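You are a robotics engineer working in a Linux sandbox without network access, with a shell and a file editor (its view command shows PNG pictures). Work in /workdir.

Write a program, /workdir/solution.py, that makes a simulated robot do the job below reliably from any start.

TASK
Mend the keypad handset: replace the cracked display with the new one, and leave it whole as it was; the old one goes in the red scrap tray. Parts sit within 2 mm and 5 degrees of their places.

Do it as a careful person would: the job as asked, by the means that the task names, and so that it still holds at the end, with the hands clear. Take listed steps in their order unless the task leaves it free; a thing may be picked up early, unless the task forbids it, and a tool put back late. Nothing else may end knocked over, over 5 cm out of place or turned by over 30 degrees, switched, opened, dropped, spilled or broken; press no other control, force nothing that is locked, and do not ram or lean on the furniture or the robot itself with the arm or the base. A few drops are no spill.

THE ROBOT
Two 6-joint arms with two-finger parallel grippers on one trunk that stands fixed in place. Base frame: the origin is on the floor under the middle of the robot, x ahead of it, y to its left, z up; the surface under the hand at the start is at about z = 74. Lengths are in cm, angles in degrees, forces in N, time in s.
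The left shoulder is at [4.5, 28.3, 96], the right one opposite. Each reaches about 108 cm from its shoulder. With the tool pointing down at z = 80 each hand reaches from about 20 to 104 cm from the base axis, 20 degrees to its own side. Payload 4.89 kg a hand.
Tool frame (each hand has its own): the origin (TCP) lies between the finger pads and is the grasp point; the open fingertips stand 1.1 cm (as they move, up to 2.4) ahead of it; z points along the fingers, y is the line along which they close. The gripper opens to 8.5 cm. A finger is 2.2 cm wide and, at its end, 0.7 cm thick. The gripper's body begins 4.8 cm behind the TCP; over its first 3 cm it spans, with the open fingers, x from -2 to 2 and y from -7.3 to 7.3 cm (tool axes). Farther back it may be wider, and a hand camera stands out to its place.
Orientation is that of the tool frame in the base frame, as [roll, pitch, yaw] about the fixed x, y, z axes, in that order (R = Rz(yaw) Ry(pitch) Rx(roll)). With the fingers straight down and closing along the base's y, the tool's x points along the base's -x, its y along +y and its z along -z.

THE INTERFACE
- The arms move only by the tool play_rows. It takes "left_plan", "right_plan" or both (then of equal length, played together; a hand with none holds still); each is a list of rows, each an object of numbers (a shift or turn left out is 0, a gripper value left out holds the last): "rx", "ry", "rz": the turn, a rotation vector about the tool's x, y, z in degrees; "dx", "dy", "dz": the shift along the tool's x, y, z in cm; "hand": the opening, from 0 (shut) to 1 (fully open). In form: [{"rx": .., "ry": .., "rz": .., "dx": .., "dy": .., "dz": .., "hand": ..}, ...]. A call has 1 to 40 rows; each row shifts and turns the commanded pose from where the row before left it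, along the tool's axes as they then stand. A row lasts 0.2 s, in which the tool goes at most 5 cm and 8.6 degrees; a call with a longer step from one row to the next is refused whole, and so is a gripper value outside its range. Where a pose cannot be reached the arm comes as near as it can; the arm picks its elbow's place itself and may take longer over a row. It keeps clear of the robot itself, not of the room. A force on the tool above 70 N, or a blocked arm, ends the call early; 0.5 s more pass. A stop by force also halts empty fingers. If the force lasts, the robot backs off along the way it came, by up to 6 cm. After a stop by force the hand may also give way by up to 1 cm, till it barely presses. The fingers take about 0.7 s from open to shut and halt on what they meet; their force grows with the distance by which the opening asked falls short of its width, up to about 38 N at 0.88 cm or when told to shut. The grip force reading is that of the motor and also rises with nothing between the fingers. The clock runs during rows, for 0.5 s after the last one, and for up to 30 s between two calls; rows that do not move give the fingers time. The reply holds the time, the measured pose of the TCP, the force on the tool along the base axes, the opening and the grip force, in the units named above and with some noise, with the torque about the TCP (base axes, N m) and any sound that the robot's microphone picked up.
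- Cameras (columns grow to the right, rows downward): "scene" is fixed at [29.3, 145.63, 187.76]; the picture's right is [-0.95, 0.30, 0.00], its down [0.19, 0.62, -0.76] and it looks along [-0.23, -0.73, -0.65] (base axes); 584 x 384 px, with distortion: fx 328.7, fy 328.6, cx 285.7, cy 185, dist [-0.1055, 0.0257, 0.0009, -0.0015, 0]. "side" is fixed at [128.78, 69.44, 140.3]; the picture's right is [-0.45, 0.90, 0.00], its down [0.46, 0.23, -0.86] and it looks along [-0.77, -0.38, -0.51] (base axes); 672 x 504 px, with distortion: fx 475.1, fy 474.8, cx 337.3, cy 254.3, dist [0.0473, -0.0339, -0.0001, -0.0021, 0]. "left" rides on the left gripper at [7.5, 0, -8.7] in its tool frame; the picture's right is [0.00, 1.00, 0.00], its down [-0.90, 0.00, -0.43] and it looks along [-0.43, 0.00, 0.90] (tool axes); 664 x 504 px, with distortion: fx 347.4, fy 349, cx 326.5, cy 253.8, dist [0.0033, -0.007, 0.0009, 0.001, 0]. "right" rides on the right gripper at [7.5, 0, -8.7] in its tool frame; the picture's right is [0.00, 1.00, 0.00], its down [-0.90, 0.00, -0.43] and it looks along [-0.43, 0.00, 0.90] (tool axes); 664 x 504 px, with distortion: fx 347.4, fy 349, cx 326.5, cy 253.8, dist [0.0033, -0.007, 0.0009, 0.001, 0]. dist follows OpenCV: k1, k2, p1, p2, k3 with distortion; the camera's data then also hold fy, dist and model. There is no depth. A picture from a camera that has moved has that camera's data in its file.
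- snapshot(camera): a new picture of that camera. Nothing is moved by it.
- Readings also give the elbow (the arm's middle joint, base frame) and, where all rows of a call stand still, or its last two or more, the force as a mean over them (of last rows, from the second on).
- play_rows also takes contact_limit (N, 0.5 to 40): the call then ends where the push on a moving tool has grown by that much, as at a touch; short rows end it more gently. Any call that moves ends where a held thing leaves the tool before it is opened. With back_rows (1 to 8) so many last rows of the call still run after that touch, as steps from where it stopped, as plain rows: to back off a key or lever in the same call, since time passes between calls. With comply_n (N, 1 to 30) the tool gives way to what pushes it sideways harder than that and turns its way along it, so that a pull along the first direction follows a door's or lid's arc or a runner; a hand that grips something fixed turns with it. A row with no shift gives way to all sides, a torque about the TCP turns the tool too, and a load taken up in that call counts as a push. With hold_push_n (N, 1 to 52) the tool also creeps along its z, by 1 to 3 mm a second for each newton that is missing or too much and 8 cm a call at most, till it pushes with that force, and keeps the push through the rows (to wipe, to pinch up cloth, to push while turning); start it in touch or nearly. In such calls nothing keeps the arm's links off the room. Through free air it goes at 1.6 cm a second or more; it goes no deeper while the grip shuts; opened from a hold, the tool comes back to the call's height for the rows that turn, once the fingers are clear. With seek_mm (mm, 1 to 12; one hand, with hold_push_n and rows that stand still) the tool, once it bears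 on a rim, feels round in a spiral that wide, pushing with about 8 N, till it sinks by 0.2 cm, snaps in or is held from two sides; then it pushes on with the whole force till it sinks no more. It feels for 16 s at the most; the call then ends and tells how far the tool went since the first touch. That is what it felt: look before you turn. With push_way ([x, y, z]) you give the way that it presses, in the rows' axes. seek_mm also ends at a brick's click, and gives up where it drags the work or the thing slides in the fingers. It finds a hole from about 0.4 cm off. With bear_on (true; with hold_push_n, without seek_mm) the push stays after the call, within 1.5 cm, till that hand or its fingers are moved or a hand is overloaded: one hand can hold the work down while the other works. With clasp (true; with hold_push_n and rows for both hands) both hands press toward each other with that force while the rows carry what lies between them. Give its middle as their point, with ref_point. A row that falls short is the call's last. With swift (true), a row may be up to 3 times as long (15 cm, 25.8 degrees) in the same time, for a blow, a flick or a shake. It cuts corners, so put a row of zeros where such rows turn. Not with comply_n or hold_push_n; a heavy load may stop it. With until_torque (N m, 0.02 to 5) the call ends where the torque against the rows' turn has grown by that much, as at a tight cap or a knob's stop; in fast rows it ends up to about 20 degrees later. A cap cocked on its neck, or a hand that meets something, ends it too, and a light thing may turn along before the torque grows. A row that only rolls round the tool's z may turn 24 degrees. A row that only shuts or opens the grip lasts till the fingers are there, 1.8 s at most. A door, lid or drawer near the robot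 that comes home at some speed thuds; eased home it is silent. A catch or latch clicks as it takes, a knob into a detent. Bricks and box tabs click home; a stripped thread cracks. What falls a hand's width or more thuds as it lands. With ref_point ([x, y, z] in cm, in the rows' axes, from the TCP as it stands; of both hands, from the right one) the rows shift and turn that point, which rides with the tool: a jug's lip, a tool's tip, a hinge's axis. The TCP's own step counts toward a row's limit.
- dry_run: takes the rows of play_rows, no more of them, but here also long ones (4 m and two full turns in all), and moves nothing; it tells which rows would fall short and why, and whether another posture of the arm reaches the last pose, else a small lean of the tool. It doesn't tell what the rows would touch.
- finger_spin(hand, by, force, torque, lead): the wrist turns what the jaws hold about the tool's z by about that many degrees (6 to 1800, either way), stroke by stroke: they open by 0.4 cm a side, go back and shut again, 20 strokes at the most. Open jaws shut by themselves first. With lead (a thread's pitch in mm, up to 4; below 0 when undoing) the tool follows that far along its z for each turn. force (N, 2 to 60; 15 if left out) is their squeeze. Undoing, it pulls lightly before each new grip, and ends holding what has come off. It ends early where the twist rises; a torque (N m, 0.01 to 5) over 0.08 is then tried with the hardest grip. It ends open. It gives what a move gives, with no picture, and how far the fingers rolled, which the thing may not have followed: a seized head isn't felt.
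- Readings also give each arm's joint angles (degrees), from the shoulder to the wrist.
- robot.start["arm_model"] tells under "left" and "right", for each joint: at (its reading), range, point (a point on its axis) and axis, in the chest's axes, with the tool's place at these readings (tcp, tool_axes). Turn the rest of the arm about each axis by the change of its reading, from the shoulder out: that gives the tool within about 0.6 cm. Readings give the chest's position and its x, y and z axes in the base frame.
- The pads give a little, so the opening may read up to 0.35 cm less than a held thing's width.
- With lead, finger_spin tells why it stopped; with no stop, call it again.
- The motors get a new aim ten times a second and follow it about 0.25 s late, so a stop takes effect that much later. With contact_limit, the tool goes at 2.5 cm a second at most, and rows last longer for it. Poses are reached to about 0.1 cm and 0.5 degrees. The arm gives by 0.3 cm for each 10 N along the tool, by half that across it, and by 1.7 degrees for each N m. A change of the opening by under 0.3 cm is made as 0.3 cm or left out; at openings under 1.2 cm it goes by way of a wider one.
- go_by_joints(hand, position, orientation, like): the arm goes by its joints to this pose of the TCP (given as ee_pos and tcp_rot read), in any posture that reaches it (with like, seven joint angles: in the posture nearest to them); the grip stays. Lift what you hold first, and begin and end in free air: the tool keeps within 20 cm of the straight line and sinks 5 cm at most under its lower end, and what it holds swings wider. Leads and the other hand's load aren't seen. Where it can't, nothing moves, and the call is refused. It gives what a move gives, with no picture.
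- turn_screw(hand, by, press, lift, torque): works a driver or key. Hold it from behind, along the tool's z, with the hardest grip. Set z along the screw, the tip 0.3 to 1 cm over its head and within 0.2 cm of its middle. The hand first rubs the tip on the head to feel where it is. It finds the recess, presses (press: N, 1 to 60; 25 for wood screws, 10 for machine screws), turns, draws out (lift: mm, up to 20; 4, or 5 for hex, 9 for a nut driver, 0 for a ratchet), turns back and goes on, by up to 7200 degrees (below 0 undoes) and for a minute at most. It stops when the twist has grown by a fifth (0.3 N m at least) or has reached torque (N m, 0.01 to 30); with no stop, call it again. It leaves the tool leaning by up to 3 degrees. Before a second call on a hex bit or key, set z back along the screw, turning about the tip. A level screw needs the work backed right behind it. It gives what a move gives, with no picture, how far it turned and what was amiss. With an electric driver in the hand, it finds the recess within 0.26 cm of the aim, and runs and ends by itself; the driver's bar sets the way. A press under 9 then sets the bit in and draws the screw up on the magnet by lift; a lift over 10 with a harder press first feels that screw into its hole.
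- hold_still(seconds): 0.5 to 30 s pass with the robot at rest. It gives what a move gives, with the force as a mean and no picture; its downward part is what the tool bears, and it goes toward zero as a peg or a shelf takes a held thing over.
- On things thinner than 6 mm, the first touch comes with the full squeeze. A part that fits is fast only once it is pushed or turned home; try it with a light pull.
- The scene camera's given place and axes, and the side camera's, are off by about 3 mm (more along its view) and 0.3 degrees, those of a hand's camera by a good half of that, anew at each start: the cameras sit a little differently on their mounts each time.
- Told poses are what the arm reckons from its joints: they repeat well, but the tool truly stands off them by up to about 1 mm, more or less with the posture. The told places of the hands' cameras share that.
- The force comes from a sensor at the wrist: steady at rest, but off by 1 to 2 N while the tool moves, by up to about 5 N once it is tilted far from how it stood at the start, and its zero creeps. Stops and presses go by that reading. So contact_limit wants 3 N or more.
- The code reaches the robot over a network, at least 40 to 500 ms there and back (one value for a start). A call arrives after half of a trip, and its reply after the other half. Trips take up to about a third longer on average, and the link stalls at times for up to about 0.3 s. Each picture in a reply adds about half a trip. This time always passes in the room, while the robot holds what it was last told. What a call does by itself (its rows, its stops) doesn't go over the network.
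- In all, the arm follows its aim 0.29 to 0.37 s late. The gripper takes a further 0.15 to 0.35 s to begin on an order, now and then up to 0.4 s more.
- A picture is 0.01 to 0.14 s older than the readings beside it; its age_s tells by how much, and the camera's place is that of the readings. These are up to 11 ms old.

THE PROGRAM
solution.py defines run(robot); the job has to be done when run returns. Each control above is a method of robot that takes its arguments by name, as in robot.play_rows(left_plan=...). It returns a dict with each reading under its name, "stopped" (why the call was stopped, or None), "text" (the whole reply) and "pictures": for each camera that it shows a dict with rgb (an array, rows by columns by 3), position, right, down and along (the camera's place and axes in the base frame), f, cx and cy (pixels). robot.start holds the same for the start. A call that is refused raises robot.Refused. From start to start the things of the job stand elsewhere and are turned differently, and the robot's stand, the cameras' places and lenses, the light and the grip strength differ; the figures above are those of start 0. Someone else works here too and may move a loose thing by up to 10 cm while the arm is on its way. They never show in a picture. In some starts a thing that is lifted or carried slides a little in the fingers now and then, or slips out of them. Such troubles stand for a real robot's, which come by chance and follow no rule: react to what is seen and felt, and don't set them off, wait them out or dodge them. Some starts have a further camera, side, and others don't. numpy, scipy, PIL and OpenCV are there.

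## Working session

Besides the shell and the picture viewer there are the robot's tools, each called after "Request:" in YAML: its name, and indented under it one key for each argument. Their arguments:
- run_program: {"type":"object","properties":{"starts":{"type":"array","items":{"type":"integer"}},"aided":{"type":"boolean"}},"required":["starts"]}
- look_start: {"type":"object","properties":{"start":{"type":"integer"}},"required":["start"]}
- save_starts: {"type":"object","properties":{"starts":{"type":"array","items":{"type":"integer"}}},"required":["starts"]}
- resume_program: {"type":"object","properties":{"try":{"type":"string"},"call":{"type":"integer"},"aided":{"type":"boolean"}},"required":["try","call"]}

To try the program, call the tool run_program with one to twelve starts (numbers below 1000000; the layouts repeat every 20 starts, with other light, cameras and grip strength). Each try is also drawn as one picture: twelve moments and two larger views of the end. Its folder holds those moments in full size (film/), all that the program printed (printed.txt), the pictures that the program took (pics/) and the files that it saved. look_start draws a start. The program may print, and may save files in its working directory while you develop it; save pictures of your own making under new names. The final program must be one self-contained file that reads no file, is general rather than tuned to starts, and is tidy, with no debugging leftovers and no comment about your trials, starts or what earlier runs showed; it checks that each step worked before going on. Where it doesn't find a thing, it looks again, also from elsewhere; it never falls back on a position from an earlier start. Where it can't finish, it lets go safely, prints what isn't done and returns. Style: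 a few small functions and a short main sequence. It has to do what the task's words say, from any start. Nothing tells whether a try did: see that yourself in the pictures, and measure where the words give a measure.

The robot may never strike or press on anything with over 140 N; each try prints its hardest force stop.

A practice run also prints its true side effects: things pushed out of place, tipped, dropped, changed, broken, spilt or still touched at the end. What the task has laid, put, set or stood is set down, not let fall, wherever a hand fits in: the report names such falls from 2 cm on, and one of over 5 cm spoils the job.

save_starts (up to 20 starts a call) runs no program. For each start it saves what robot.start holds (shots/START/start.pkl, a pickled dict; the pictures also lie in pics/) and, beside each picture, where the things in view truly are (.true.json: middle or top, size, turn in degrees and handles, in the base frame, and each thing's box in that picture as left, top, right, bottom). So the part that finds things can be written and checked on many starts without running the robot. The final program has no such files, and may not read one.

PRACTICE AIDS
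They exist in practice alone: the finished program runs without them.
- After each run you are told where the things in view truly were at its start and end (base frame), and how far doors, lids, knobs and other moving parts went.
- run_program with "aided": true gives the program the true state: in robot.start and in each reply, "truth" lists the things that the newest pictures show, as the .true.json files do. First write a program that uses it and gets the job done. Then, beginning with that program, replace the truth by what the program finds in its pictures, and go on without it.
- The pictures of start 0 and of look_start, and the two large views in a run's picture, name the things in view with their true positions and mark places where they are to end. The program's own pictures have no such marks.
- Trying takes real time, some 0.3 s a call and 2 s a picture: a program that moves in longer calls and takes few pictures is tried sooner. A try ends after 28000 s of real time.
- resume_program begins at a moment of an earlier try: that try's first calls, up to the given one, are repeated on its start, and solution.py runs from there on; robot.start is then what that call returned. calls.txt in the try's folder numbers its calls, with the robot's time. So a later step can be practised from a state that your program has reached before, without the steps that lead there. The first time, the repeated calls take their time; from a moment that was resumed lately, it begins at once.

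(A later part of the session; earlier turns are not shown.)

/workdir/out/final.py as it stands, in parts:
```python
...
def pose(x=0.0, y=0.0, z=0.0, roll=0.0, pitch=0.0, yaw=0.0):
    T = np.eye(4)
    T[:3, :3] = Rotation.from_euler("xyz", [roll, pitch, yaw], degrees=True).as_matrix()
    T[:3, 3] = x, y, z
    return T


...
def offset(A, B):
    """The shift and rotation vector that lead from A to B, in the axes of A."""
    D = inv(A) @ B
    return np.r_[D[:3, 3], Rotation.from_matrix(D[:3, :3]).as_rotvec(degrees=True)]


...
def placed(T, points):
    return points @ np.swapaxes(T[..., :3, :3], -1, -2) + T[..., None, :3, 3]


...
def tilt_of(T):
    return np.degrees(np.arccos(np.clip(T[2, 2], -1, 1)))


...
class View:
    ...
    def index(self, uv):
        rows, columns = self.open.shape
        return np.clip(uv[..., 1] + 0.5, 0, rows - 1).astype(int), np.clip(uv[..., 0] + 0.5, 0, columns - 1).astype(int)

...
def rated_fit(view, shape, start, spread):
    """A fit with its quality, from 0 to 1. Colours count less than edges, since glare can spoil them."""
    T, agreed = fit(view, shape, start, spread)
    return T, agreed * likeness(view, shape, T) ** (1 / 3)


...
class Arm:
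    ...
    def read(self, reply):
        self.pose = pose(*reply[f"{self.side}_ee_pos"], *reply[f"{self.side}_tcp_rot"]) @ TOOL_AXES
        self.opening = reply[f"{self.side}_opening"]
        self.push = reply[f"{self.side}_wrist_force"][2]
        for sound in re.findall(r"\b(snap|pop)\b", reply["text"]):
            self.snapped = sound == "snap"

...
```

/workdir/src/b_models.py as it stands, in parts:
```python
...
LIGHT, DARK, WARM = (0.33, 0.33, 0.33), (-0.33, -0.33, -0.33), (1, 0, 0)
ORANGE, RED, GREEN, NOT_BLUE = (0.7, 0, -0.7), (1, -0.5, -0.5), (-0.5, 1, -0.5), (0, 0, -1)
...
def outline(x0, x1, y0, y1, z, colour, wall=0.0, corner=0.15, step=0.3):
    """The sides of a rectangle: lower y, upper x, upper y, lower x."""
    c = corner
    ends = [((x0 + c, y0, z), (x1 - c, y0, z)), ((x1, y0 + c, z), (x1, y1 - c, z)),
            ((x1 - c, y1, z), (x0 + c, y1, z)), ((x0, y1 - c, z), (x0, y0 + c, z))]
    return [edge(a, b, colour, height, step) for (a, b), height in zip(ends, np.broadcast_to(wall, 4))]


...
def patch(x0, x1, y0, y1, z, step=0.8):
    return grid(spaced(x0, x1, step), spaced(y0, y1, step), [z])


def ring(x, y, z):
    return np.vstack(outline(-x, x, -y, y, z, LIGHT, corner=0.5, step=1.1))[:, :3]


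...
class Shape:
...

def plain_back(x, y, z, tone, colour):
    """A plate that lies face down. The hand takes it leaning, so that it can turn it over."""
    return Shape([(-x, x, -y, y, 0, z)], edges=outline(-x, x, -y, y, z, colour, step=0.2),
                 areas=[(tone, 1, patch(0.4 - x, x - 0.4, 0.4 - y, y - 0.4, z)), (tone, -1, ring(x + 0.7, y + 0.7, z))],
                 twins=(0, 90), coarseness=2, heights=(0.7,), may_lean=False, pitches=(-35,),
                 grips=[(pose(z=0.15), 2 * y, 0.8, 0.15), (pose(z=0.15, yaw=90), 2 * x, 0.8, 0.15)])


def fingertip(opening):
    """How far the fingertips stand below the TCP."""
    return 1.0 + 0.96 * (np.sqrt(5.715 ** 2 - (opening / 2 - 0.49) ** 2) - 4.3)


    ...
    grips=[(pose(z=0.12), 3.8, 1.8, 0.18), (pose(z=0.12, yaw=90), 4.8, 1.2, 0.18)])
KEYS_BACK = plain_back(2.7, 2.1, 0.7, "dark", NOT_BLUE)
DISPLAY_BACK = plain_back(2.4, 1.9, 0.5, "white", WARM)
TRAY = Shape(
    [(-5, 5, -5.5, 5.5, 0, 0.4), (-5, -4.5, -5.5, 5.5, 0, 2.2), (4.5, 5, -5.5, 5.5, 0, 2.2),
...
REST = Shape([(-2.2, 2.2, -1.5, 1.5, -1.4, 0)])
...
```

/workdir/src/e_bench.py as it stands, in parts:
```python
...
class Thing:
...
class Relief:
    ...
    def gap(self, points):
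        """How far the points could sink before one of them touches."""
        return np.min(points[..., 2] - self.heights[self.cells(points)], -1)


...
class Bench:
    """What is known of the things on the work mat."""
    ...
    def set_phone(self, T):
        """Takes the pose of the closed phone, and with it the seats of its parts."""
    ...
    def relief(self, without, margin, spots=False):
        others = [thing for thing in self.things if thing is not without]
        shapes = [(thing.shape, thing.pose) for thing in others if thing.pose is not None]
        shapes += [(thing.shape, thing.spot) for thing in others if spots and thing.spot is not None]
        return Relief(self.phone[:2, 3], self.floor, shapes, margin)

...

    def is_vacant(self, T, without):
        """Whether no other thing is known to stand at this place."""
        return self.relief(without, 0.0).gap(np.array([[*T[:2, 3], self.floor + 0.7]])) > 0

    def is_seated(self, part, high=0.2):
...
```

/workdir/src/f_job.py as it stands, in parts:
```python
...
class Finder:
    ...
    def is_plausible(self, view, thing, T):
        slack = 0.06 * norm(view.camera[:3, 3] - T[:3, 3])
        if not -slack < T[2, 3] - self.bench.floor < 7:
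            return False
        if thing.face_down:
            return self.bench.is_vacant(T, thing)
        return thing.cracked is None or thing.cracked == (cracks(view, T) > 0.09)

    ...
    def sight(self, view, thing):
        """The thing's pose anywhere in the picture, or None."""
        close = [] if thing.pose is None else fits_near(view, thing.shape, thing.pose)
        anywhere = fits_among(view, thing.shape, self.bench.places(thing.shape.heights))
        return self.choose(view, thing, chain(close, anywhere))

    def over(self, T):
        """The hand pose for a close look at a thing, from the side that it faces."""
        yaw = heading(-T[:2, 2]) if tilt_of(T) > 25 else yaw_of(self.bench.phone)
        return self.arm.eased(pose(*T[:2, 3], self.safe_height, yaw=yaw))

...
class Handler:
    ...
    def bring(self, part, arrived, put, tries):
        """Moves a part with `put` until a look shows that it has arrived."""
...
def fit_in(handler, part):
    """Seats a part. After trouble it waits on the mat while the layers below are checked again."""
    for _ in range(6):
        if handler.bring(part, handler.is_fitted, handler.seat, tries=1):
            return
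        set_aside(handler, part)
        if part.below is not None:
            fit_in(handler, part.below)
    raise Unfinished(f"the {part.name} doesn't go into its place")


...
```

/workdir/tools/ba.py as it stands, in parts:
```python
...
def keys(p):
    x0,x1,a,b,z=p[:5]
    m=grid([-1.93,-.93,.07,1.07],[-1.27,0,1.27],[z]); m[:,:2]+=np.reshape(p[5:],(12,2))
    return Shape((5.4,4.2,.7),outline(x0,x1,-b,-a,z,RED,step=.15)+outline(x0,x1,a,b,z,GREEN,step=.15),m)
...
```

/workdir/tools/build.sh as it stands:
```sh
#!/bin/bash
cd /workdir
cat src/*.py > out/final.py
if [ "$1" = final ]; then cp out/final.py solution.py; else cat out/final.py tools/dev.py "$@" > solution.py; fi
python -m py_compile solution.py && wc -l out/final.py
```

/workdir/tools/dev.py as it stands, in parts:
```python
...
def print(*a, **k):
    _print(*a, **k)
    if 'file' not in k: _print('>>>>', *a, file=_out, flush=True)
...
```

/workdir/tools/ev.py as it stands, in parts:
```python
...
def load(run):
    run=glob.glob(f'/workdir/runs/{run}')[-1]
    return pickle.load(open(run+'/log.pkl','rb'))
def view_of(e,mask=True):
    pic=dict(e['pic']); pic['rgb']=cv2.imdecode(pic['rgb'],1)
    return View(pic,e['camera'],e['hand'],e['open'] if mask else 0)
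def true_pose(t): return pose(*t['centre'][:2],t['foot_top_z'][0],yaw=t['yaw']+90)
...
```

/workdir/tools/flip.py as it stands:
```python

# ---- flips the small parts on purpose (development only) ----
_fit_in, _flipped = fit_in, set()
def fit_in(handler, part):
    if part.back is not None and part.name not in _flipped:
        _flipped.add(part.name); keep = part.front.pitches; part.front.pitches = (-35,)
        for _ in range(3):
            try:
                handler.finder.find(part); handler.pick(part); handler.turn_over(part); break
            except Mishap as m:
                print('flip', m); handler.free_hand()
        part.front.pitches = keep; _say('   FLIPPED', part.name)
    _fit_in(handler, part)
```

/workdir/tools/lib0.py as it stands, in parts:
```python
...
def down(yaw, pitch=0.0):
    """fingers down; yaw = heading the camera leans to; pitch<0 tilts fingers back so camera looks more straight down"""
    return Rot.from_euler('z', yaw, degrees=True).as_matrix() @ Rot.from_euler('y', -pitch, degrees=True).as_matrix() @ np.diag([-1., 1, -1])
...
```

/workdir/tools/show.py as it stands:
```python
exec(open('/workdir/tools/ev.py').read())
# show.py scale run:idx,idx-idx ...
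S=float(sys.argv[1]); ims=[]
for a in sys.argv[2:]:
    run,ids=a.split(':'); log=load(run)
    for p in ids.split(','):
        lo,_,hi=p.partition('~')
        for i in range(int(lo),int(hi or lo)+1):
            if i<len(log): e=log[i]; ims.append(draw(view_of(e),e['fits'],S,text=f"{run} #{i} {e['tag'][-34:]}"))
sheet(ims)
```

```bash
cd /workdir && python tools/show.py 0.9 018_start0:111,113,122,124,110,71; grep -B8 -A14 'flip the arm' runs/018_start7/dev.txt | sed 's/  */ /g; s/ err \[[^]]*\]//' | cut -c1-150; grep -B3 -A3 "inner frame: it isn" runs/018_start0/dev.txt | sed 's/  */ /g; s/ err \[[^]]*\]//' | cut -c1-150
```

```text
#83 c224 fit_in>fit_in>seat>carry>held inner frame q 0.99/0.95 seat [ 0.12 0.01 0.98 0.25 -0.67 0.5 ] tilt 1/0 
#84 c226 fit_in>fit_in>seat>align>held inner frame q 1.00/0.96 seat [-0.01 0.05 0.77 -0.09 0.26 -0.15] tilt 1/0 
#85 c228 fit_in>fit_in>seat>align>held inner frame q 1.00/0.96 seat [-0.02 0.03 0.65 -0.11 0.25 -0.12] 
 call 229 t369 fit_in>fit_in>seat>steer>feel F [0.5, 0.5, 0.1] z 79.92 open 4.88 row 8 : the force on the tool changed by
#86 c232 fit_in>fit_in>seat>held inner frame q 1.00/0.96 seat [-0.01 0.02 0.01 0.07 -0.11 -0.09] 
#87 c238 fit_in>fit_in>find>search inner frame q 1.00/0.96 seat [-0.02 0.01 0.01 -0.08 -0.04 -0.05] 
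#88 c240 fit_in>find>search key mat q 1.00/1.00 at [-11.04 8.96 -3.46 -0.18 -0.31 -0.29] 
 grip key mat [ -1.26 0. 2.44 -0. -35. 0. ] 3.76 5.0 0.0s
>>>> flip the arm fell short of its aim
#89 c244 fit_in>find>search key mat q 1.00/1.00 at [-11.01 9. -3.48 0.16 -0.76 -0.18] 
 grip key mat [ 0. 1.16 2.3 0. -35. -90. ] 4.9 6.1 0.0s
#90 c248 fit_in>pick>lying key mat NONE true [-11.05 8.99 -3.4 0. 0. 0.17] tilt 0 
>>>> flip it isn't where it was
#91 c252 fit_in>find>search key mat q 1.00/1.00 at [-11.03 8.95 -3.49 -0.09 -0.35 -0.27] 
 grip key mat [ 0. -1.16 2.3 0. -35. 90. ] 4.9 6.1 0.0s
#92 c256 fit_in>pick>lying key mat NONE true [-11.05 8.99 -3.4 0. 0. 0.17] tilt 0 
>>>> flip it isn't where it was
 FLIPPED key mat
#93 c260 fit_in>fit_in>find>search key mat q 1.00/1.00 at [-11.02 8.97 -3.49 -0.59 -0.9 -0.26] 
 grip key mat [ 0. 0. 2.49 -0. 0. 0. ] 3.76 5.0 0.2s
#94 c264 fit_in>fit_in>pick>lying key mat q 0.99/1.00 at [-11.03 8.96 -3.42 -0.17 0.04 -0.26] 
#95 c266 fit_in>fit_in>pick>lying key mat q 0.99/1.00 at [-11.03 8.99 -3.42 -0.16 -0.13 -0.24] 
#96 c268 fit_in>fit_in>pick>lying key mat q 0.99/1.00 at [-11.06 8.98 -3.41 -0.06 0.07 -0.26] 
#84 c226 fit_in>fit_in>find>search inner frame q 0.98/1.00 at [ 3.02 11.01 -3.38 0.03 -0.03 -0.35] 
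 grip inner frame [ 0. -0. 2.28 -0. 0. -0. ] 4.9 6.1 0.1s
#85 c230 fit_in>fit_in>pick>lying inner frame NONE true [ 9.6 9.98 -3.32 0. 0. -1.26] tilt 0 
>>>> inner frame: it isn't where it was
#86 c234 fit_in>fit_in>find>search inner frame q 1.00/1.00 at [ 9.52 9.97 -3.4 0.17 0.02 -0.75] 
#87 c236 fit_in>fit_in>find>search inner frame q 0.99/1.00 at [ 9.52 9.97 -3.4 0.01 -0.09 -0.78] 
#88 c238 fit_in>fit_in>set_aside>find>search inner frame q 0.99/1.00 at [ 9.53 9.98 -3.4 0. -0.07 -0.79] 
```

View /workdir/out/a.png

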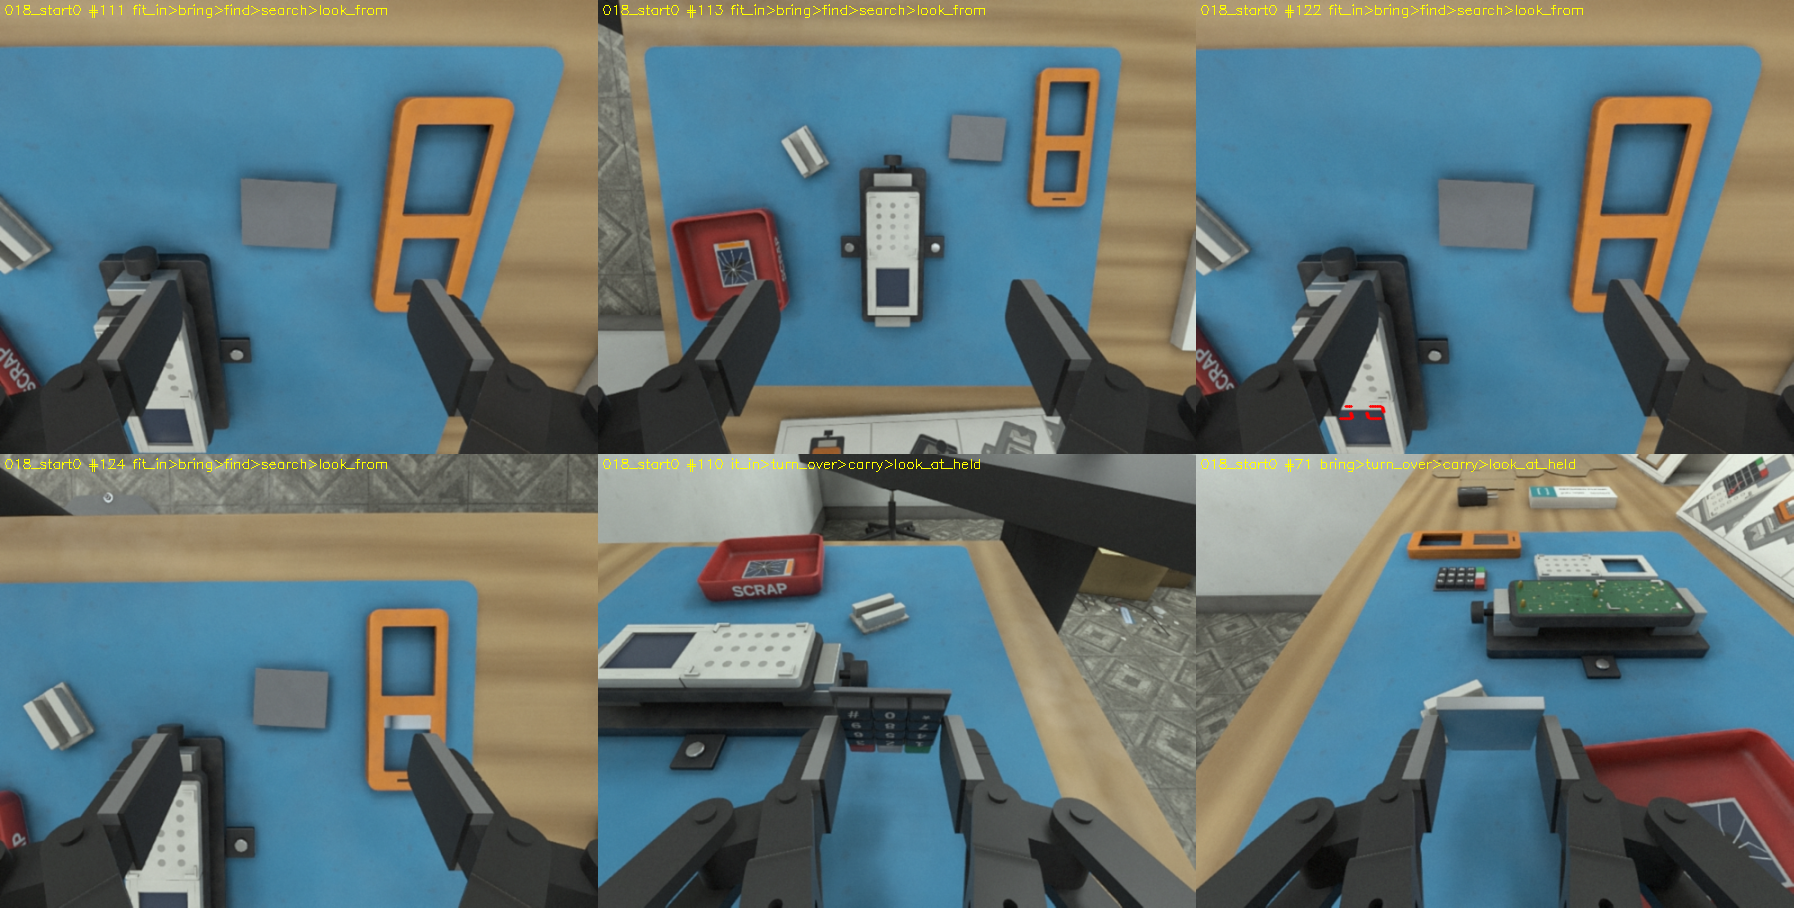

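```bash
cd /workdir && python - <<'EOF'
def sub(path, old, new):
    s=open(path).read(); assert s.count(old)==1, (path, old, s.count(old)); open(path,'w').write(s.replace(old,new))
B,E,F='src/b_models.py','src/e_bench.py','src/f_job.py'
s=open(B).read(); a=s.index('def plain_back'); b=s.index('def fingertip')
s=s[:a]+'''def grey_back(x, y, z):
    """A part that lies face down. The hand takes it leaning, so that it can turn it over."""
    return Shape([(-x, x, -y, y, 0, z)], edges=outline(-x, x, -y, y, z, WARM, step=0.2),
                 areas=[("white", 1, patch(0.4 - x, x - 0.4, 0.4 - y, y - 0.4, z)),
                        ("white", -1, ring(x + 0.7, y + 0.7, z))],
                 twins=(0, 90), coarseness=2, heights=(0.7,), may_lean=False,
                 grips=[(pose(z=0.15), 2 * y, 0.8, 0.15), (pose(z=0.15, yaw=90), 2 * x, 0.8, 0.15)], pitches=(-35,))


'''+s[b:]
open(B,'w').write(s)
sub(B,'''KEYS_BACK = plain_back(2.7, 2.1, 0.7, "dark", NOT_BLUE)
DISPLAY_BACK = plain_back(2.4, 1.9, 0.5, "white", WARM)
''','''KEYS_BACK, DISPLAY_BACK = grey_back(2.7, 2.1, 0.7), grey_back(2.4, 1.9, 0.5)
''')
sub(E,'''    def is_vacant(self, T, without):
        """Whether no other thing is known to stand at this place."""
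        return self.relief(without, 0.0).gap(np.array([[*T[:2, 3], self.floor + 0.7]])) > 0
''','''    def is_in_plain_view(self, thing, T, camera):
        """Whether no other thing is known to stand at this pose, or between it and the camera."""
        return self.relief(thing, 0.0).gap(np.linspace([*T[:2, 3], self.floor + 0.7], camera[:3, 3], 60)) > 0
''')
sub(F,"self.bench.is_vacant(T, thing)","self.bench.is_in_plain_view(thing, T, view.camera)")
sub(F,'''    for _ in range(6):
        if handler.bring(part, handler.is_fitted''','''    for _ in range(8):
        if handler.bring(part, handler.is_fitted''')
EOF
cat > out/t3.py <<'EOF'
exec(open('/workdir/tools/ev.py').read())
import time
def sync(b,e,skip):
    for t in b.things:
        n={'scrap tray':'red scrap tray'}.get(t.name,t.name)
        if n in e['truth'] and t.name!=skip: t.pose=true_pose(e['truth'][n])
# true positives for the key mat's back, then false positives for both backs over ordinary pictures
log=load('018_start0'); b=Bench(); b.set_phone(true_pose(log[0]['truth']['front cover'])); b.things.append(Thing('rest',REST,pose=true_pose(log[1]['truth']['new display']))); f=Finder(None,b)
b.keys.face_down=True
for i in range(111,123):
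    e=log[i]; sync(b,e,'key mat'); b.keys.pose=None; v=view_of(e); T=f.sight(v,b.keys)
    print(i,None if T is None else ('%.2f'%rated_fit(v,KEYS_BACK,T,(.01,)*6)[1],placed(T,np.array([[0,0,.35]]))[0]-e['truth']['key mat']['centre'],'tilt %d'%tilt_of(T)))
n=0
for run in ['016_start0','016_start5','017_start24','017_start26','017_start27','018_start7']:
    log=load(run); b=Bench(); b.set_phone(true_pose(log[0]['truth']['front cover'])); b.things.append(Thing('rest',REST,pose=true_pose(log[1]['truth']['new display']))); f=Finder(None,b)
    for i,e in enumerate(log):
        if 'find' not in e['tag'] or i<7: continue
        for th in (b.keys,b.new):
            if abs(e['truth'][th.name]['tilt'])>100 or e['truth']['new display']['tilt']>100: continue
            sync(b,e,None); th.face_down=True; th.pose=None; v=view_of(e); T=f.sight(v,th); th.face_down=False; n+=1
            if T is not None: print('FALSE',run,i,th.name,offset(b.phone,T),'%.2f'%rated_fit(v,th.back,T,(.01,)*6)[1])
print(n)
EOF
python out/t3.py
```

```text
111 ('0.96', array([-0.01, -0.02, -0.  ]), 'tilt 0')
112 ('0.95', array([ 0.  ,  0.01, -0.05]), 'tilt 1')
113 ('0.98', array([-0.03,  0.09,  0.02]), 'tilt 0')
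114 ('0.96', array([ 0.02,  0.1 , -0.03]), 'tilt 0')
115 ('0.97', array([-0.08,  0.  , -0.01]), 'tilt 0')
116 ('0.96', array([ 0.02, -0.01, -0.1 ]), 'tilt 0')
117 ('0.97', array([ 0.01,  0.2 , -0.05]), 'tilt 0')
118 ('1.00', array([-0.03,  0.05, -0.05]), 'tilt 1')
119 None
120 ('0.97', array([ 0.03,  0.11, -0.11]), 'tilt 0')
121 ('0.97', array([-0.01,  0.09, -0.07]), 'tilt 0')
122 ('0.96', array([ 0.  , -0.01, -0.  ]), 'tilt 0')
FALSE 017_start24 31 new display [ -1.07  10.81  -2.35  -0.75  -1.21 -90.15] 0.73
FALSE 017_start24 52 new display [ -1.06  11.21  -2.4  -10.27   5.07  89.33] 0.79
206
```

```bash
cd /workdir && sed -i 's/return self.relief(thing, 0.0).gap(np.linspace/return self.relief(thing, 0.1).gap(np.linspace/' src/e_bench.py && python out/t3.py | tail -3 && cat > tools/small.py <<'EOF'
_CH.update(p=0.9, most=2, parts=['key', 'display'])
EOF
tools/build.sh tools/flip.py
```

```text
121 ('0.97', array([-0.01,  0.09, -0.07]), 'tilt 0')
122 ('0.96', array([ 0.  , -0.01, -0.  ]), 'tilt 0')
206
1075 out/final.py
```

Request:
run_program:
  starts: [2,27]
  aided: true

```text
start 2: the program ran to its end; ended at 602 s after 380 calls; force stops 0; side effects: none; picture: runs/019_start2/film.png
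truly, at the start (base frame, cm): new display middle [42.8, 3.6, 75.8], turned -106.0 degrees; inner frame middle [63.8, 7.6, 78.1], turned -135.0 degrees; key mat middle [61.8, 9.6, 78.7], turned -135.0 degrees; phone body middle [63.9, 7.6, 77.4], turned -135.0 degrees; front cover middle [63.9, 7.6, 78.2], turned -135.0 degrees; cracked display middle [66.0, 5.4, 77.9], turned -135.0 degrees; keypad scrap top [60.3, -5.9, 74.6], turned -59.0 degrees; leaflet middle [88.0, -12.7, 87.3], turned -140.0 degrees; red scrap tray middle [60.3, -5.9, 75.3], turned -59.0 degrees; black charger middle [81.9, 39.9, 75.0], turned -40.0 degrees; brown mailer right inner wall middle [90.5, 46.3, 74.1], turned to 0.0 degrees (shut 90.0, open 0.0); boxed phone middle [92.5, 29.1, 74.8], turned -47.0 degrees; brown mailer right wall top middle [93.0, 48.8, 74.1], turned to 0.0 degrees (shut 90.0, open 0.0); display rest middle [42.8, 3.6, 74.9], turned -106.0 degrees; brown mailer right front ear middle [90.4, 58.2, 74.1], turned to -0.0 degrees (shut 90.0, open 0.0); brown mailer right outer wall middle [95.6, 51.4, 74.1], turned to -0.0 degrees (shut 90.0, open 0.0)
truly, at the end (base frame, cm): new display middle [66.0, 5.4, 77.9], turned -135.0 degrees; inner frame middle [63.8, 7.6, 78.1], turned -135.0 degrees; key mat middle [61.9, 9.6, 78.7], turned -135.0 degrees; phone body middle [63.9, 7.6, 77.4], turned -135.0 degrees; front cover middle [63.9, 7.6, 78.2], turned -135.0 degrees; cracked display middle [60.3, -5.5, 74.8], turned -149.0 degrees; keypad scrap top [60.3, -5.9, 74.6], turned -59.0 degrees; red scrap tray middle [60.3, -5.9, 75.3], turned -59.0 degrees; display rest middle [42.8, 3.6, 74.9], turned -106.0 degrees; leaflet middle [88.0, -12.7, 87.3], turned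 -140.0 degrees; boxed phone middle [92.5, 29.1, 74.8], turned -47.0 degrees; black charger middle [81.9, 39.9, 75.0], turned -40.0 degrees
truly, parts that move: brown mailer right inner wall turns from 90 (shut) to 0 (open) degrees: 0 at the start, 0 to 0 on the way, 0 at the end; brown mailer right wall top turns from 90 (shut) to 0 (open) degrees: 0 at the start, 0 to 0 on the way, 0 at the end; brown mailer right front ear turns from 90 (shut) to 0 (open) degrees: -0 at the start, -0 to -0 on the way, -0 at the end; brown mailer right outer wall turns from 90 (shut) to 0 (open) degrees: -0 at the start, -0 to -0 on the way, -0 at the end; brown mailer right back ear turns from 90 (shut) to 0 (open) degrees: 0 at the start, 0 to 0 on the way, 0 at the end
flip the fingers didn't close on it
flip it isn't where it was
The handset is mended.
calls 380 pictures 138 time 601.7

start 27: the program ran to its end; ended at 629 s after 341 calls; force stops 0; side effects: none; picture: runs/019_start27/film.png
truly, at the start (base frame, cm): new display middle [33.6, -8.2, 75.8], turned -67.0 degrees; inner frame middle [44.7, 10.5, 78.1], turned -90.0 degrees; key mat middle [41.9, 10.5, 78.7], turned -90.0 degrees; phone body middle [44.8, 10.5, 77.4], turned -90.0 degrees; front cover middle [44.8, 10.5, 78.2], turned -90.0 degrees; cracked display middle [47.8, 10.5, 77.9], turned -90.0 degrees; keypad scrap top [52.1, 0.6, 74.6], turned -18.0 degrees; boxed phone middle [49.8, 46.0, 74.8], turned -2.0 degrees; black charger middle [34.7, 46.1, 75.0], turned 5.0 degrees; red scrap tray middle [52.1, 0.6, 75.3], turned -18.0 degrees; brown mailer right inner wall middle [36.3, 56.8, 74.1], turned to 0.0 degrees (shut 90.0, open 0.0); brown mailer right wall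 top middle [36.3, 60.3, 74.1], turned to 0.0 degrees (shut 90.0, open 0.0); leaflet middle [75.1, 7.8, 87.3], turned -96.0 degrees; display rest middle [33.6, -8.2, 74.9], turned -67.0 degrees; brown mailer right back ear middle [44.8, 65.1, 74.1], turned to 0.0 degrees (shut 90.0, open 0.0); brown mailer right lid wing middle [53.4, 65.9, 74.1], turned to 0.0 degrees (shut 90.0, open 0.0)
truly, at the end (base frame, cm): new display middle [47.8, 10.5, 77.9], turned -90.0 degrees; inner frame middle [44.8, 10.5, 78.1], turned -90.0 degrees; key mat middle [41.9, 10.5, 78.7], turned -90.0 degrees; phone body middle [44.8, 10.5, 77.4], turned -90.0 degrees; front cover middle [44.8, 10.5, 78.2], turned -90.0 degrees; cracked display middle [51.9, 0.7, 74.8], turned -108.0 degrees; keypad scrap top [52.1, 0.6, 74.6], turned -18.0 degrees; red scrap tray middle [52.1, 0.6, 75.3], turned -18.0 degrees; display rest middle [33.6, -8.2, 74.9], turned -67.0 degrees; leaflet middle [75.1, 7.8, 87.3], turned -96.0 degrees; boxed phone middle [49.8, 46.0, 74.8], turned -2.0 degrees; black charger middle [34.7, 46.1, 75.0], turned 5.0 degrees
truly, parts that move: brown mailer right inner wall turns from 90 (shut) to 0 (open) degrees: 0 at the start, 0 to 0 on the way, 0 at the end; brown mailer right wall top turns from 90 (shut) to 0 (open) degrees: 0 at the start, 0 to 0 on the way, 0 at the end; brown mailer right back ear turns from 90 (shut) to 0 (open) degrees: 0 at the start, 0 to 0 on the way, 0 at the end; brown mailer right lid wing turns from 90 (shut) to 0 (open) degrees: 0 at the start, 0 to 0 on the way, 0 at the end; brown mailer right outer wall turns from 90 (shut) to 0 (open) degrees: -0 at the start, -0 to -0 on the way, -0 at the end; brown mailer right front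 ear turns from 90 (shut) to 0 (open) degrees: -0 at the start, -0 to -0 on the way, -0 at the end
key mat: stopped in row 23 (left hand): the held thing left the tool; the commanded pose is now the measured one
flip the arm fell short of its aim
flip it isn't where it was
flip it isn't where it was
front cover: stopped in row 11 (left hand): the held thing left the tool; the commanded pose is now the measured one
The handset is mended.
calls 341 pictures 118 time 628.7
```

```bash
cd /workdir && grep -B7 -A5 "flip the fingers" runs/019_start2/dev.txt | sed 's/  */ /g; s/ err \[[^]]*\]//' | cut -c1-150; echo; grep -A26 'FLIPPED key' runs/019_start2/dev.txt | grep -v 'search key mat NONE' | sed 's/  */ /g; s/ err \[[^]]*\]//' | cut -c1-150; python tools/stats.py '019*' | grep -v NONE | tail -22
```

```text
 call 231 t385 fit_in>fit_in>seat>steer>feel F [-0.6, 0.4, 0.4] z 79.86 open 4.88 row 9 : the force on the tool changed by
#87 c234 fit_in>fit_in>seat>held inner frame q 1.00/0.97 seat [-0.01 0.02 0.01 -0.26 -0.01 0.02] 
#88 c240 fit_in>fit_in>find>search inner frame q 0.97/0.96 seat [-0.01 -0. 0.03 -0.24 0.06 0. ] 
#89 c242 fit_in>find>search key mat q 1.00/1.00 at [-11.17 8.96 -3.41 -0.66 -0.68 -0.18] 
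 grip key mat [ -1.26 0. 2.44 0. -35. -0. ] 3.76 5.0 0.0s
#90 c246 fit_in>pick>lying key mat q 1.00/0.93 at [-11.14 9. -3.38 -0.06 0.42 -0.1 ] 
#91 c248 fit_in>pick>lying key mat q 1.00/0.95 at [-11.13 9. -3.37 -0.11 0.43 -0.04] 
>>>> flip the fingers didn't close on it
#92 c253 fit_in>find>search key mat NONE true [-11.18 9.03 -3.4 0. 0. 0.17] tilt 0 
#93 c255 fit_in>find>search key mat NONE true [-11.18 9.03 -3.4 0. 0. 0.17] tilt 0 
#94 c257 fit_in>find>search key mat NONE true [-11.18 9.03 -3.4 0. 0. 0.17] tilt 0 
#95 c259 fit_in>find>search key mat NONE true [-11.18 9.03 -3.4 0. 0. 0.17] tilt 0 
#96 c261 fit_in>find>search key mat NONE true [-11.18 9.03 -3.4 0. 0. 0.17] tilt 0 

 FLIPPED key mat
#112 c306 fit_in>fit_in>find>search key mat q 1.00/1.00 at [-15.97 9.14 -3.45 -0.38 -0.44 -0.22] 
 grip key mat [ 0. 0. 2.49 -0. 0. -0. ] 3.76 5.0 0.1s
#113 c310 fit_in>fit_in>pick>lying key mat q 0.99/1.00 at [-15.95 9.16 -3.41 -0.25 -0.1 -0.23] 
#114 c312 fit_in>fit_in>pick>lying key mat q 0.98/1.00 at [-15.97 9.16 -3.4 -0.16 0.04 -0.24] 
#115 c314 fit_in>fit_in>pick>lying key mat q 0.99/1.00 at [-15.96 9.14 -3.41 -0.19 0.04 -0.25] 
#116 c317 fit_in>fit_in>pick>held key mat q 0.97/0.96 at [-15.95 9.12 -2.47 -0.59 -0.11 -0.25] 
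#117 c320 fit_in>fit_in>seat>carry>held key mat q 0.98/0.96 seat [ 0.1 -0.06 0.53 -0.09 0.04 -0.04] 
#118 c322 fit_in>fit_in>seat>align>held key mat q 0.98/0.94 seat [-0.1 0.05 0.77 -0.1 0.02 -0.12] 
#119 c324 fit_in>fit_in>seat>align>held key mat q 0.97/0.94 seat [-0.02 0.04 0.84 -0.13 -0.06 0.38] 
#120 c326 fit_in>fit_in>seat>align>held key mat q 0.98/0.94 seat [ 0.09 -0.07 0.66 -0.11 0.04 -0.13] 
#121 c328 fit_in>fit_in>seat>align>held key mat q 0.97/0.96 seat [-0.03 -0.08 0.54 -0.07 0.06 -0.11] 
#122 c330 fit_in>fit_in>seat>align>held key mat q 0.98/0.96 seat [-0. 0.05 0.56 -0.1 0.04 -0.11] 
 call 331 t545 fit_in>fit_in>seat>steer>feel F [-0.1, 0.0, 0.3] z 80.84 open 3.76 row 9 : the force on the tool changed by
#123 c334 fit_in>fit_in>seat>held key mat q 0.97/0.94 seat [ 0.02 -0.01 0.01 0.27 0.03 0.34] 
#124 c340 fit_in>fit_in>find>search key mat q 1.00/1.00 seat [ 0.02 0.04 -0.01 -0.02 0.09 0.31] 
#125 c342 fit_in>fit_in>find>search front cover q 1.00/1.00 at [-11.16 17.05 -3.39 0.04 0.23 -0.24] 
 grip front cover [-0. 0. 2.24 0. 0. -0. ] 5.6 6.8 0.2s
#126 c346 fit_in>fit_in>pick>lying front cover q 1.00/1.00 at [-11.14 17.07 -3.41 -0.01 -0.06 -0.23] 
#127 c348 fit_in>fit_in>pick>lying front cover q 1.00/0.99 at [-11.14 17.07 -3.42 -0.13 -0.05 -0.22] 
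#128 c351 fit_in>fit_in>pick>held front cover q 1.00/0.99 at [-11.11 17.1 -2.34 -0.36 -0.04 -0.75] 
#129 c354 fit_in>fit_in>seat>carry>held front cover q 1.00/0.99 seat [ 0.06 0.02 1.8 0.05 -0.23 -0.38] 
#130 c356 fit_in>fit_in>seat>align>held front cover q 1.00/0.99 seat [-0.07 -0.07 1.62 -0.44 0.32 0.09] 
#131 c358 fit_in>fit_in>seat>align>held front cover q 1.00/0.99 seat [ 0.08 0.04 1.61 -0.03 -0.24 0.09] 
#132 c360 fit_in>fit_in>seat>align>held front cover q 1.00/0.99 seat [-0.06 -0.05 1.57 0.07 0.27 0.09] 
#133 c362 fit_in>fit_in>seat>align>held front cover q 1.00/0.99 seat [-0.02 0.08 0.64 -0.06 -0.22 0.09] 
#134 c364 fit_in>fit_in>seat>align>held front cover q 1.00/0.99 seat [ 0.08 -0.04 0.53 -0.08 -0.22 0.1 ] 
('cracked display', 'held') 8 qmin 0.93 errmax [0.13 0.1  0.13 0.65]
('cracked display', 'lying') 4 qmin 0.97 errmax [0.08 0.08 0.08 0.21]
('cracked display', 'search') 4 qmin 0.97 errmax [0.13 0.13 0.05 0.36]
('front cover', 'held') 24 qmin 0.97 errmax [0.13 0.14 0.13 0.6 ]
('front cover', 'lying') 10 qmin 0.97 errmax [0.09 0.16 0.07 0.4 ]
('front cover', 'search') 14 qmin 0.93 errmax [0.07 0.16 0.11 0.53]
('inner frame', 'held') 20 qmin 0.90 errmax [0.09 0.08 0.13 0.56]
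('inner frame', 'lying') 8 qmin 0.98 errmax [0.09 0.08 0.1  0.51]
('inner frame', 'search') 8 qmin 0.94 errmax [0.07 0.1  0.13 0.51]
('key mat', 'held') 20 qmin 0.94 errmax [0.1  0.16 0.11 0.42]
('key mat', 'lying') 15 qmin 0.88 errmax [5.16 2.2  0.08 0.93]
('key mat', 'search') 16 qmin 0.97 errmax [5.17 2.02 0.07 0.98]
('new display', 'held') 15 qmin 0.72 errmax [ 0.35  0.44  0.14 44.85]
('new display', 'lying') 15 qmin 0.92 errmax [2.09 0.19 0.09 0.56]
('new display', 'search') 14 qmin 0.98 errmax [2.22 0.15 0.1  0.57]
('scrap tray', 'search') 2 qmin 1.00 errmax [0.05 0.07 0.09 0.45]
('scrap tray', 'tray_stays') 10 qmin 0.82 errmax [0.08 0.22 0.09 0.57]
snap [11.  20.8]
```

```bash
cd /workdir && sed -n '/flip the fingers/,/FLIPPED key/p' runs/019_start2/dev.txt | sed 's/  */ /g; s/ err \[[^]]*\]//' | cut -c1-150 | tail -18; grep -n -E '^ *(24[7-9]|25[0-3])\b' runs/019_start2/calls.txt | cut -c1-200; python tools/show.py 0.9 019_start2:91,92,94,103,104,105
```

```text
#100 c269 fit_in>find>search key mat NONE true [-11.18 9.03 -3.4 0. 0. 0.17] tilt 0 
#101 c271 fit_in>find>search key mat NONE true [-11.18 9.03 -3.4 0. 0. 0.17] tilt 0 
#102 c273 fit_in>find>search key mat NONE true [-11.18 9.03 -3.4 0. 0. 0.17] tilt 0 
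#103 c275 fit_in>find>search key mat q 1.00/0.93 at [-16.34 11.04 -3.44 -2.12 0.65 179.19] 
#104 c277 fit_in>find>search key mat q 1.00/0.93 at [-16.35 11.02 -3.46 -0.57 -0.4 179.57] 
 grip key mat [ -0. -1.11 2.13 0. -35. 90. ] 5.4 6.6 0.0s
#105 c281 fit_in>pick>lying key mat NONE true [-11.18 9.03 -3.4 0. 0. 0.17] tilt 0 
>>>> flip it isn't where it was
#106 c285 fit_in>find>search key mat q 1.00/0.92 at [-16.36 11.03 -3.44 -1.32 -0.37 179.64] 
 grip key mat [ -0. 1.11 2.14 0. -35. -90. ] 5.4 6.6 0.0s
#107 c289 fit_in>pick>lying key mat q 0.89/0.99 at [-16.34 11.1 -3.39 0.1 0.13 179.24] 
#108 c291 fit_in>pick>lying key mat q 0.89/0.96 at [-16.35 11.22 -3.39 0.31 -0.2 179.64] 
#109 c293 fit_in>pick>lying key mat q 0.89/0.96 at [-16.34 11.16 -3.38 0.1 -0.23 179.43] 
#110 c296 fit_in>pick>held key mat NONE true [ -16.42 11.14 -2.5 -0. -0. -179.83] tilt 180 
 spot key mat [-16. 9. -0.] 0.1s
#111 c299 fit_in>turn_over>carry>held key mat NONE true [-15.98 6.9 -0.5 0. 0. -0.83] tilt 75 
 call 300 t506 fit_in>turn_over>feel F [2.5, 2.3, 2.1] z 77.55 open 5.4 row 14 : the force on the tool changed b
 FLIPPED key mat
247:247 404.9 s play_rows
248:248 405.0 s snapshot
249:249 406.6 s play_rows
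250:250 408.9 s play_rows
251:251 410.6 s play_rows
252:252 412.7 s play_rows
253:253 412.8 s snapshot
```

View /workdir/out/a.png

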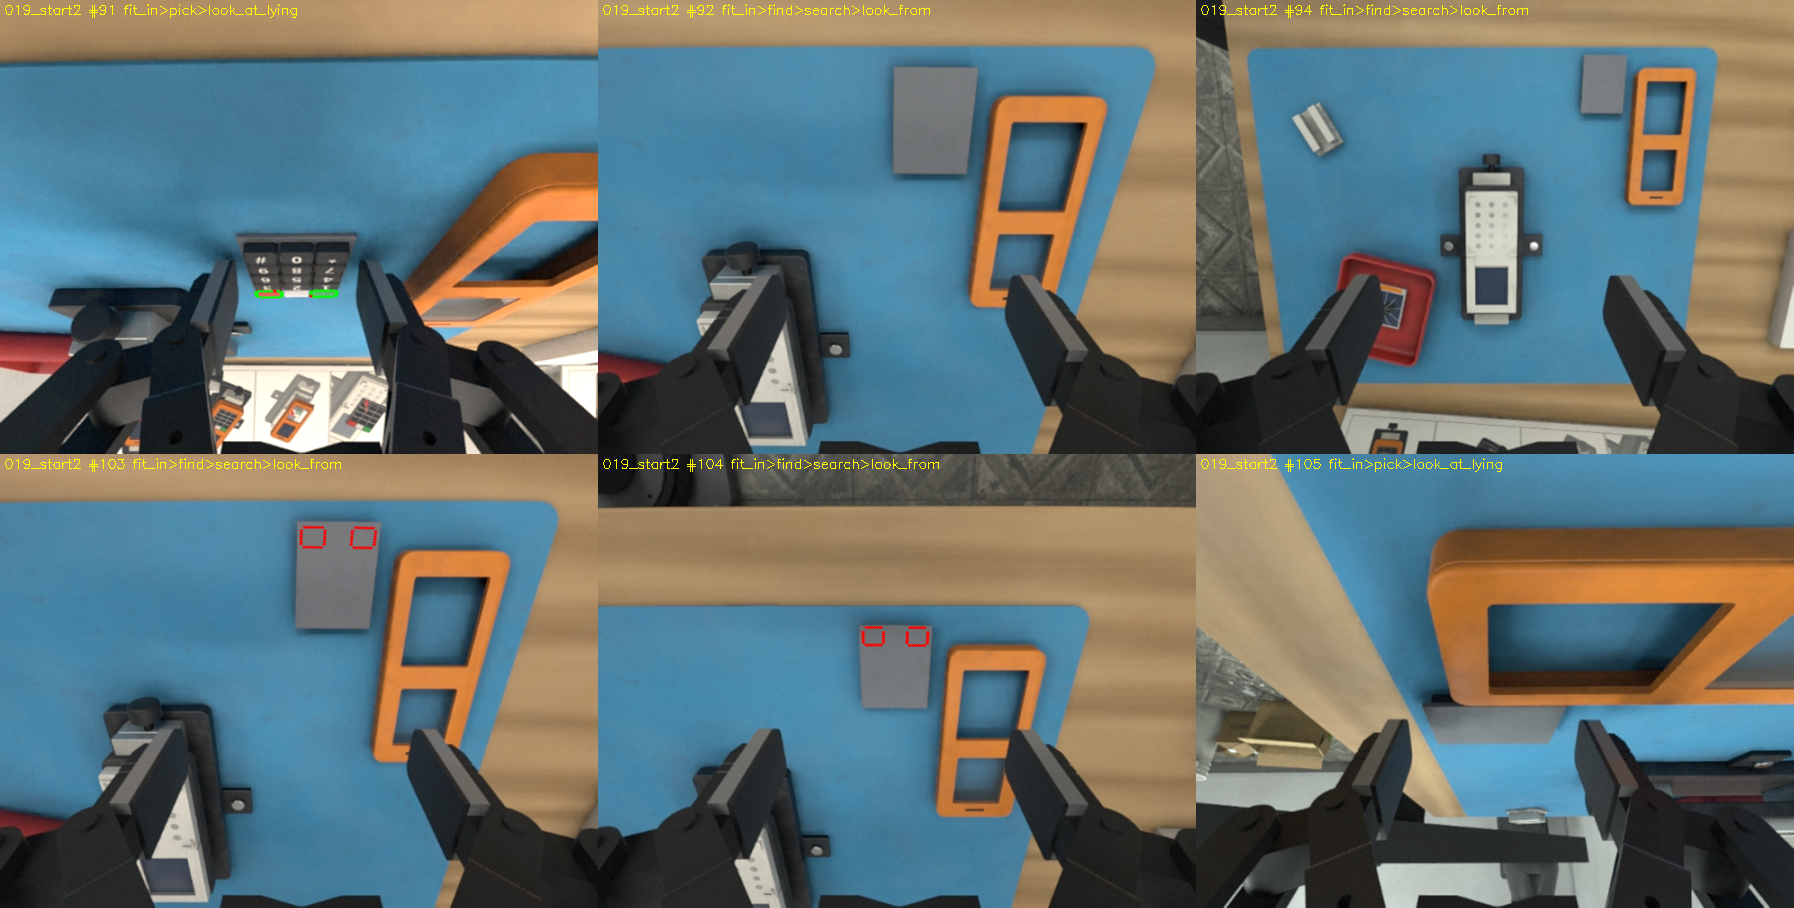

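```bash
cd /workdir && tools/build.sh tools/chaos.py tools/small.py
```

```text
1075 out/final.py
```

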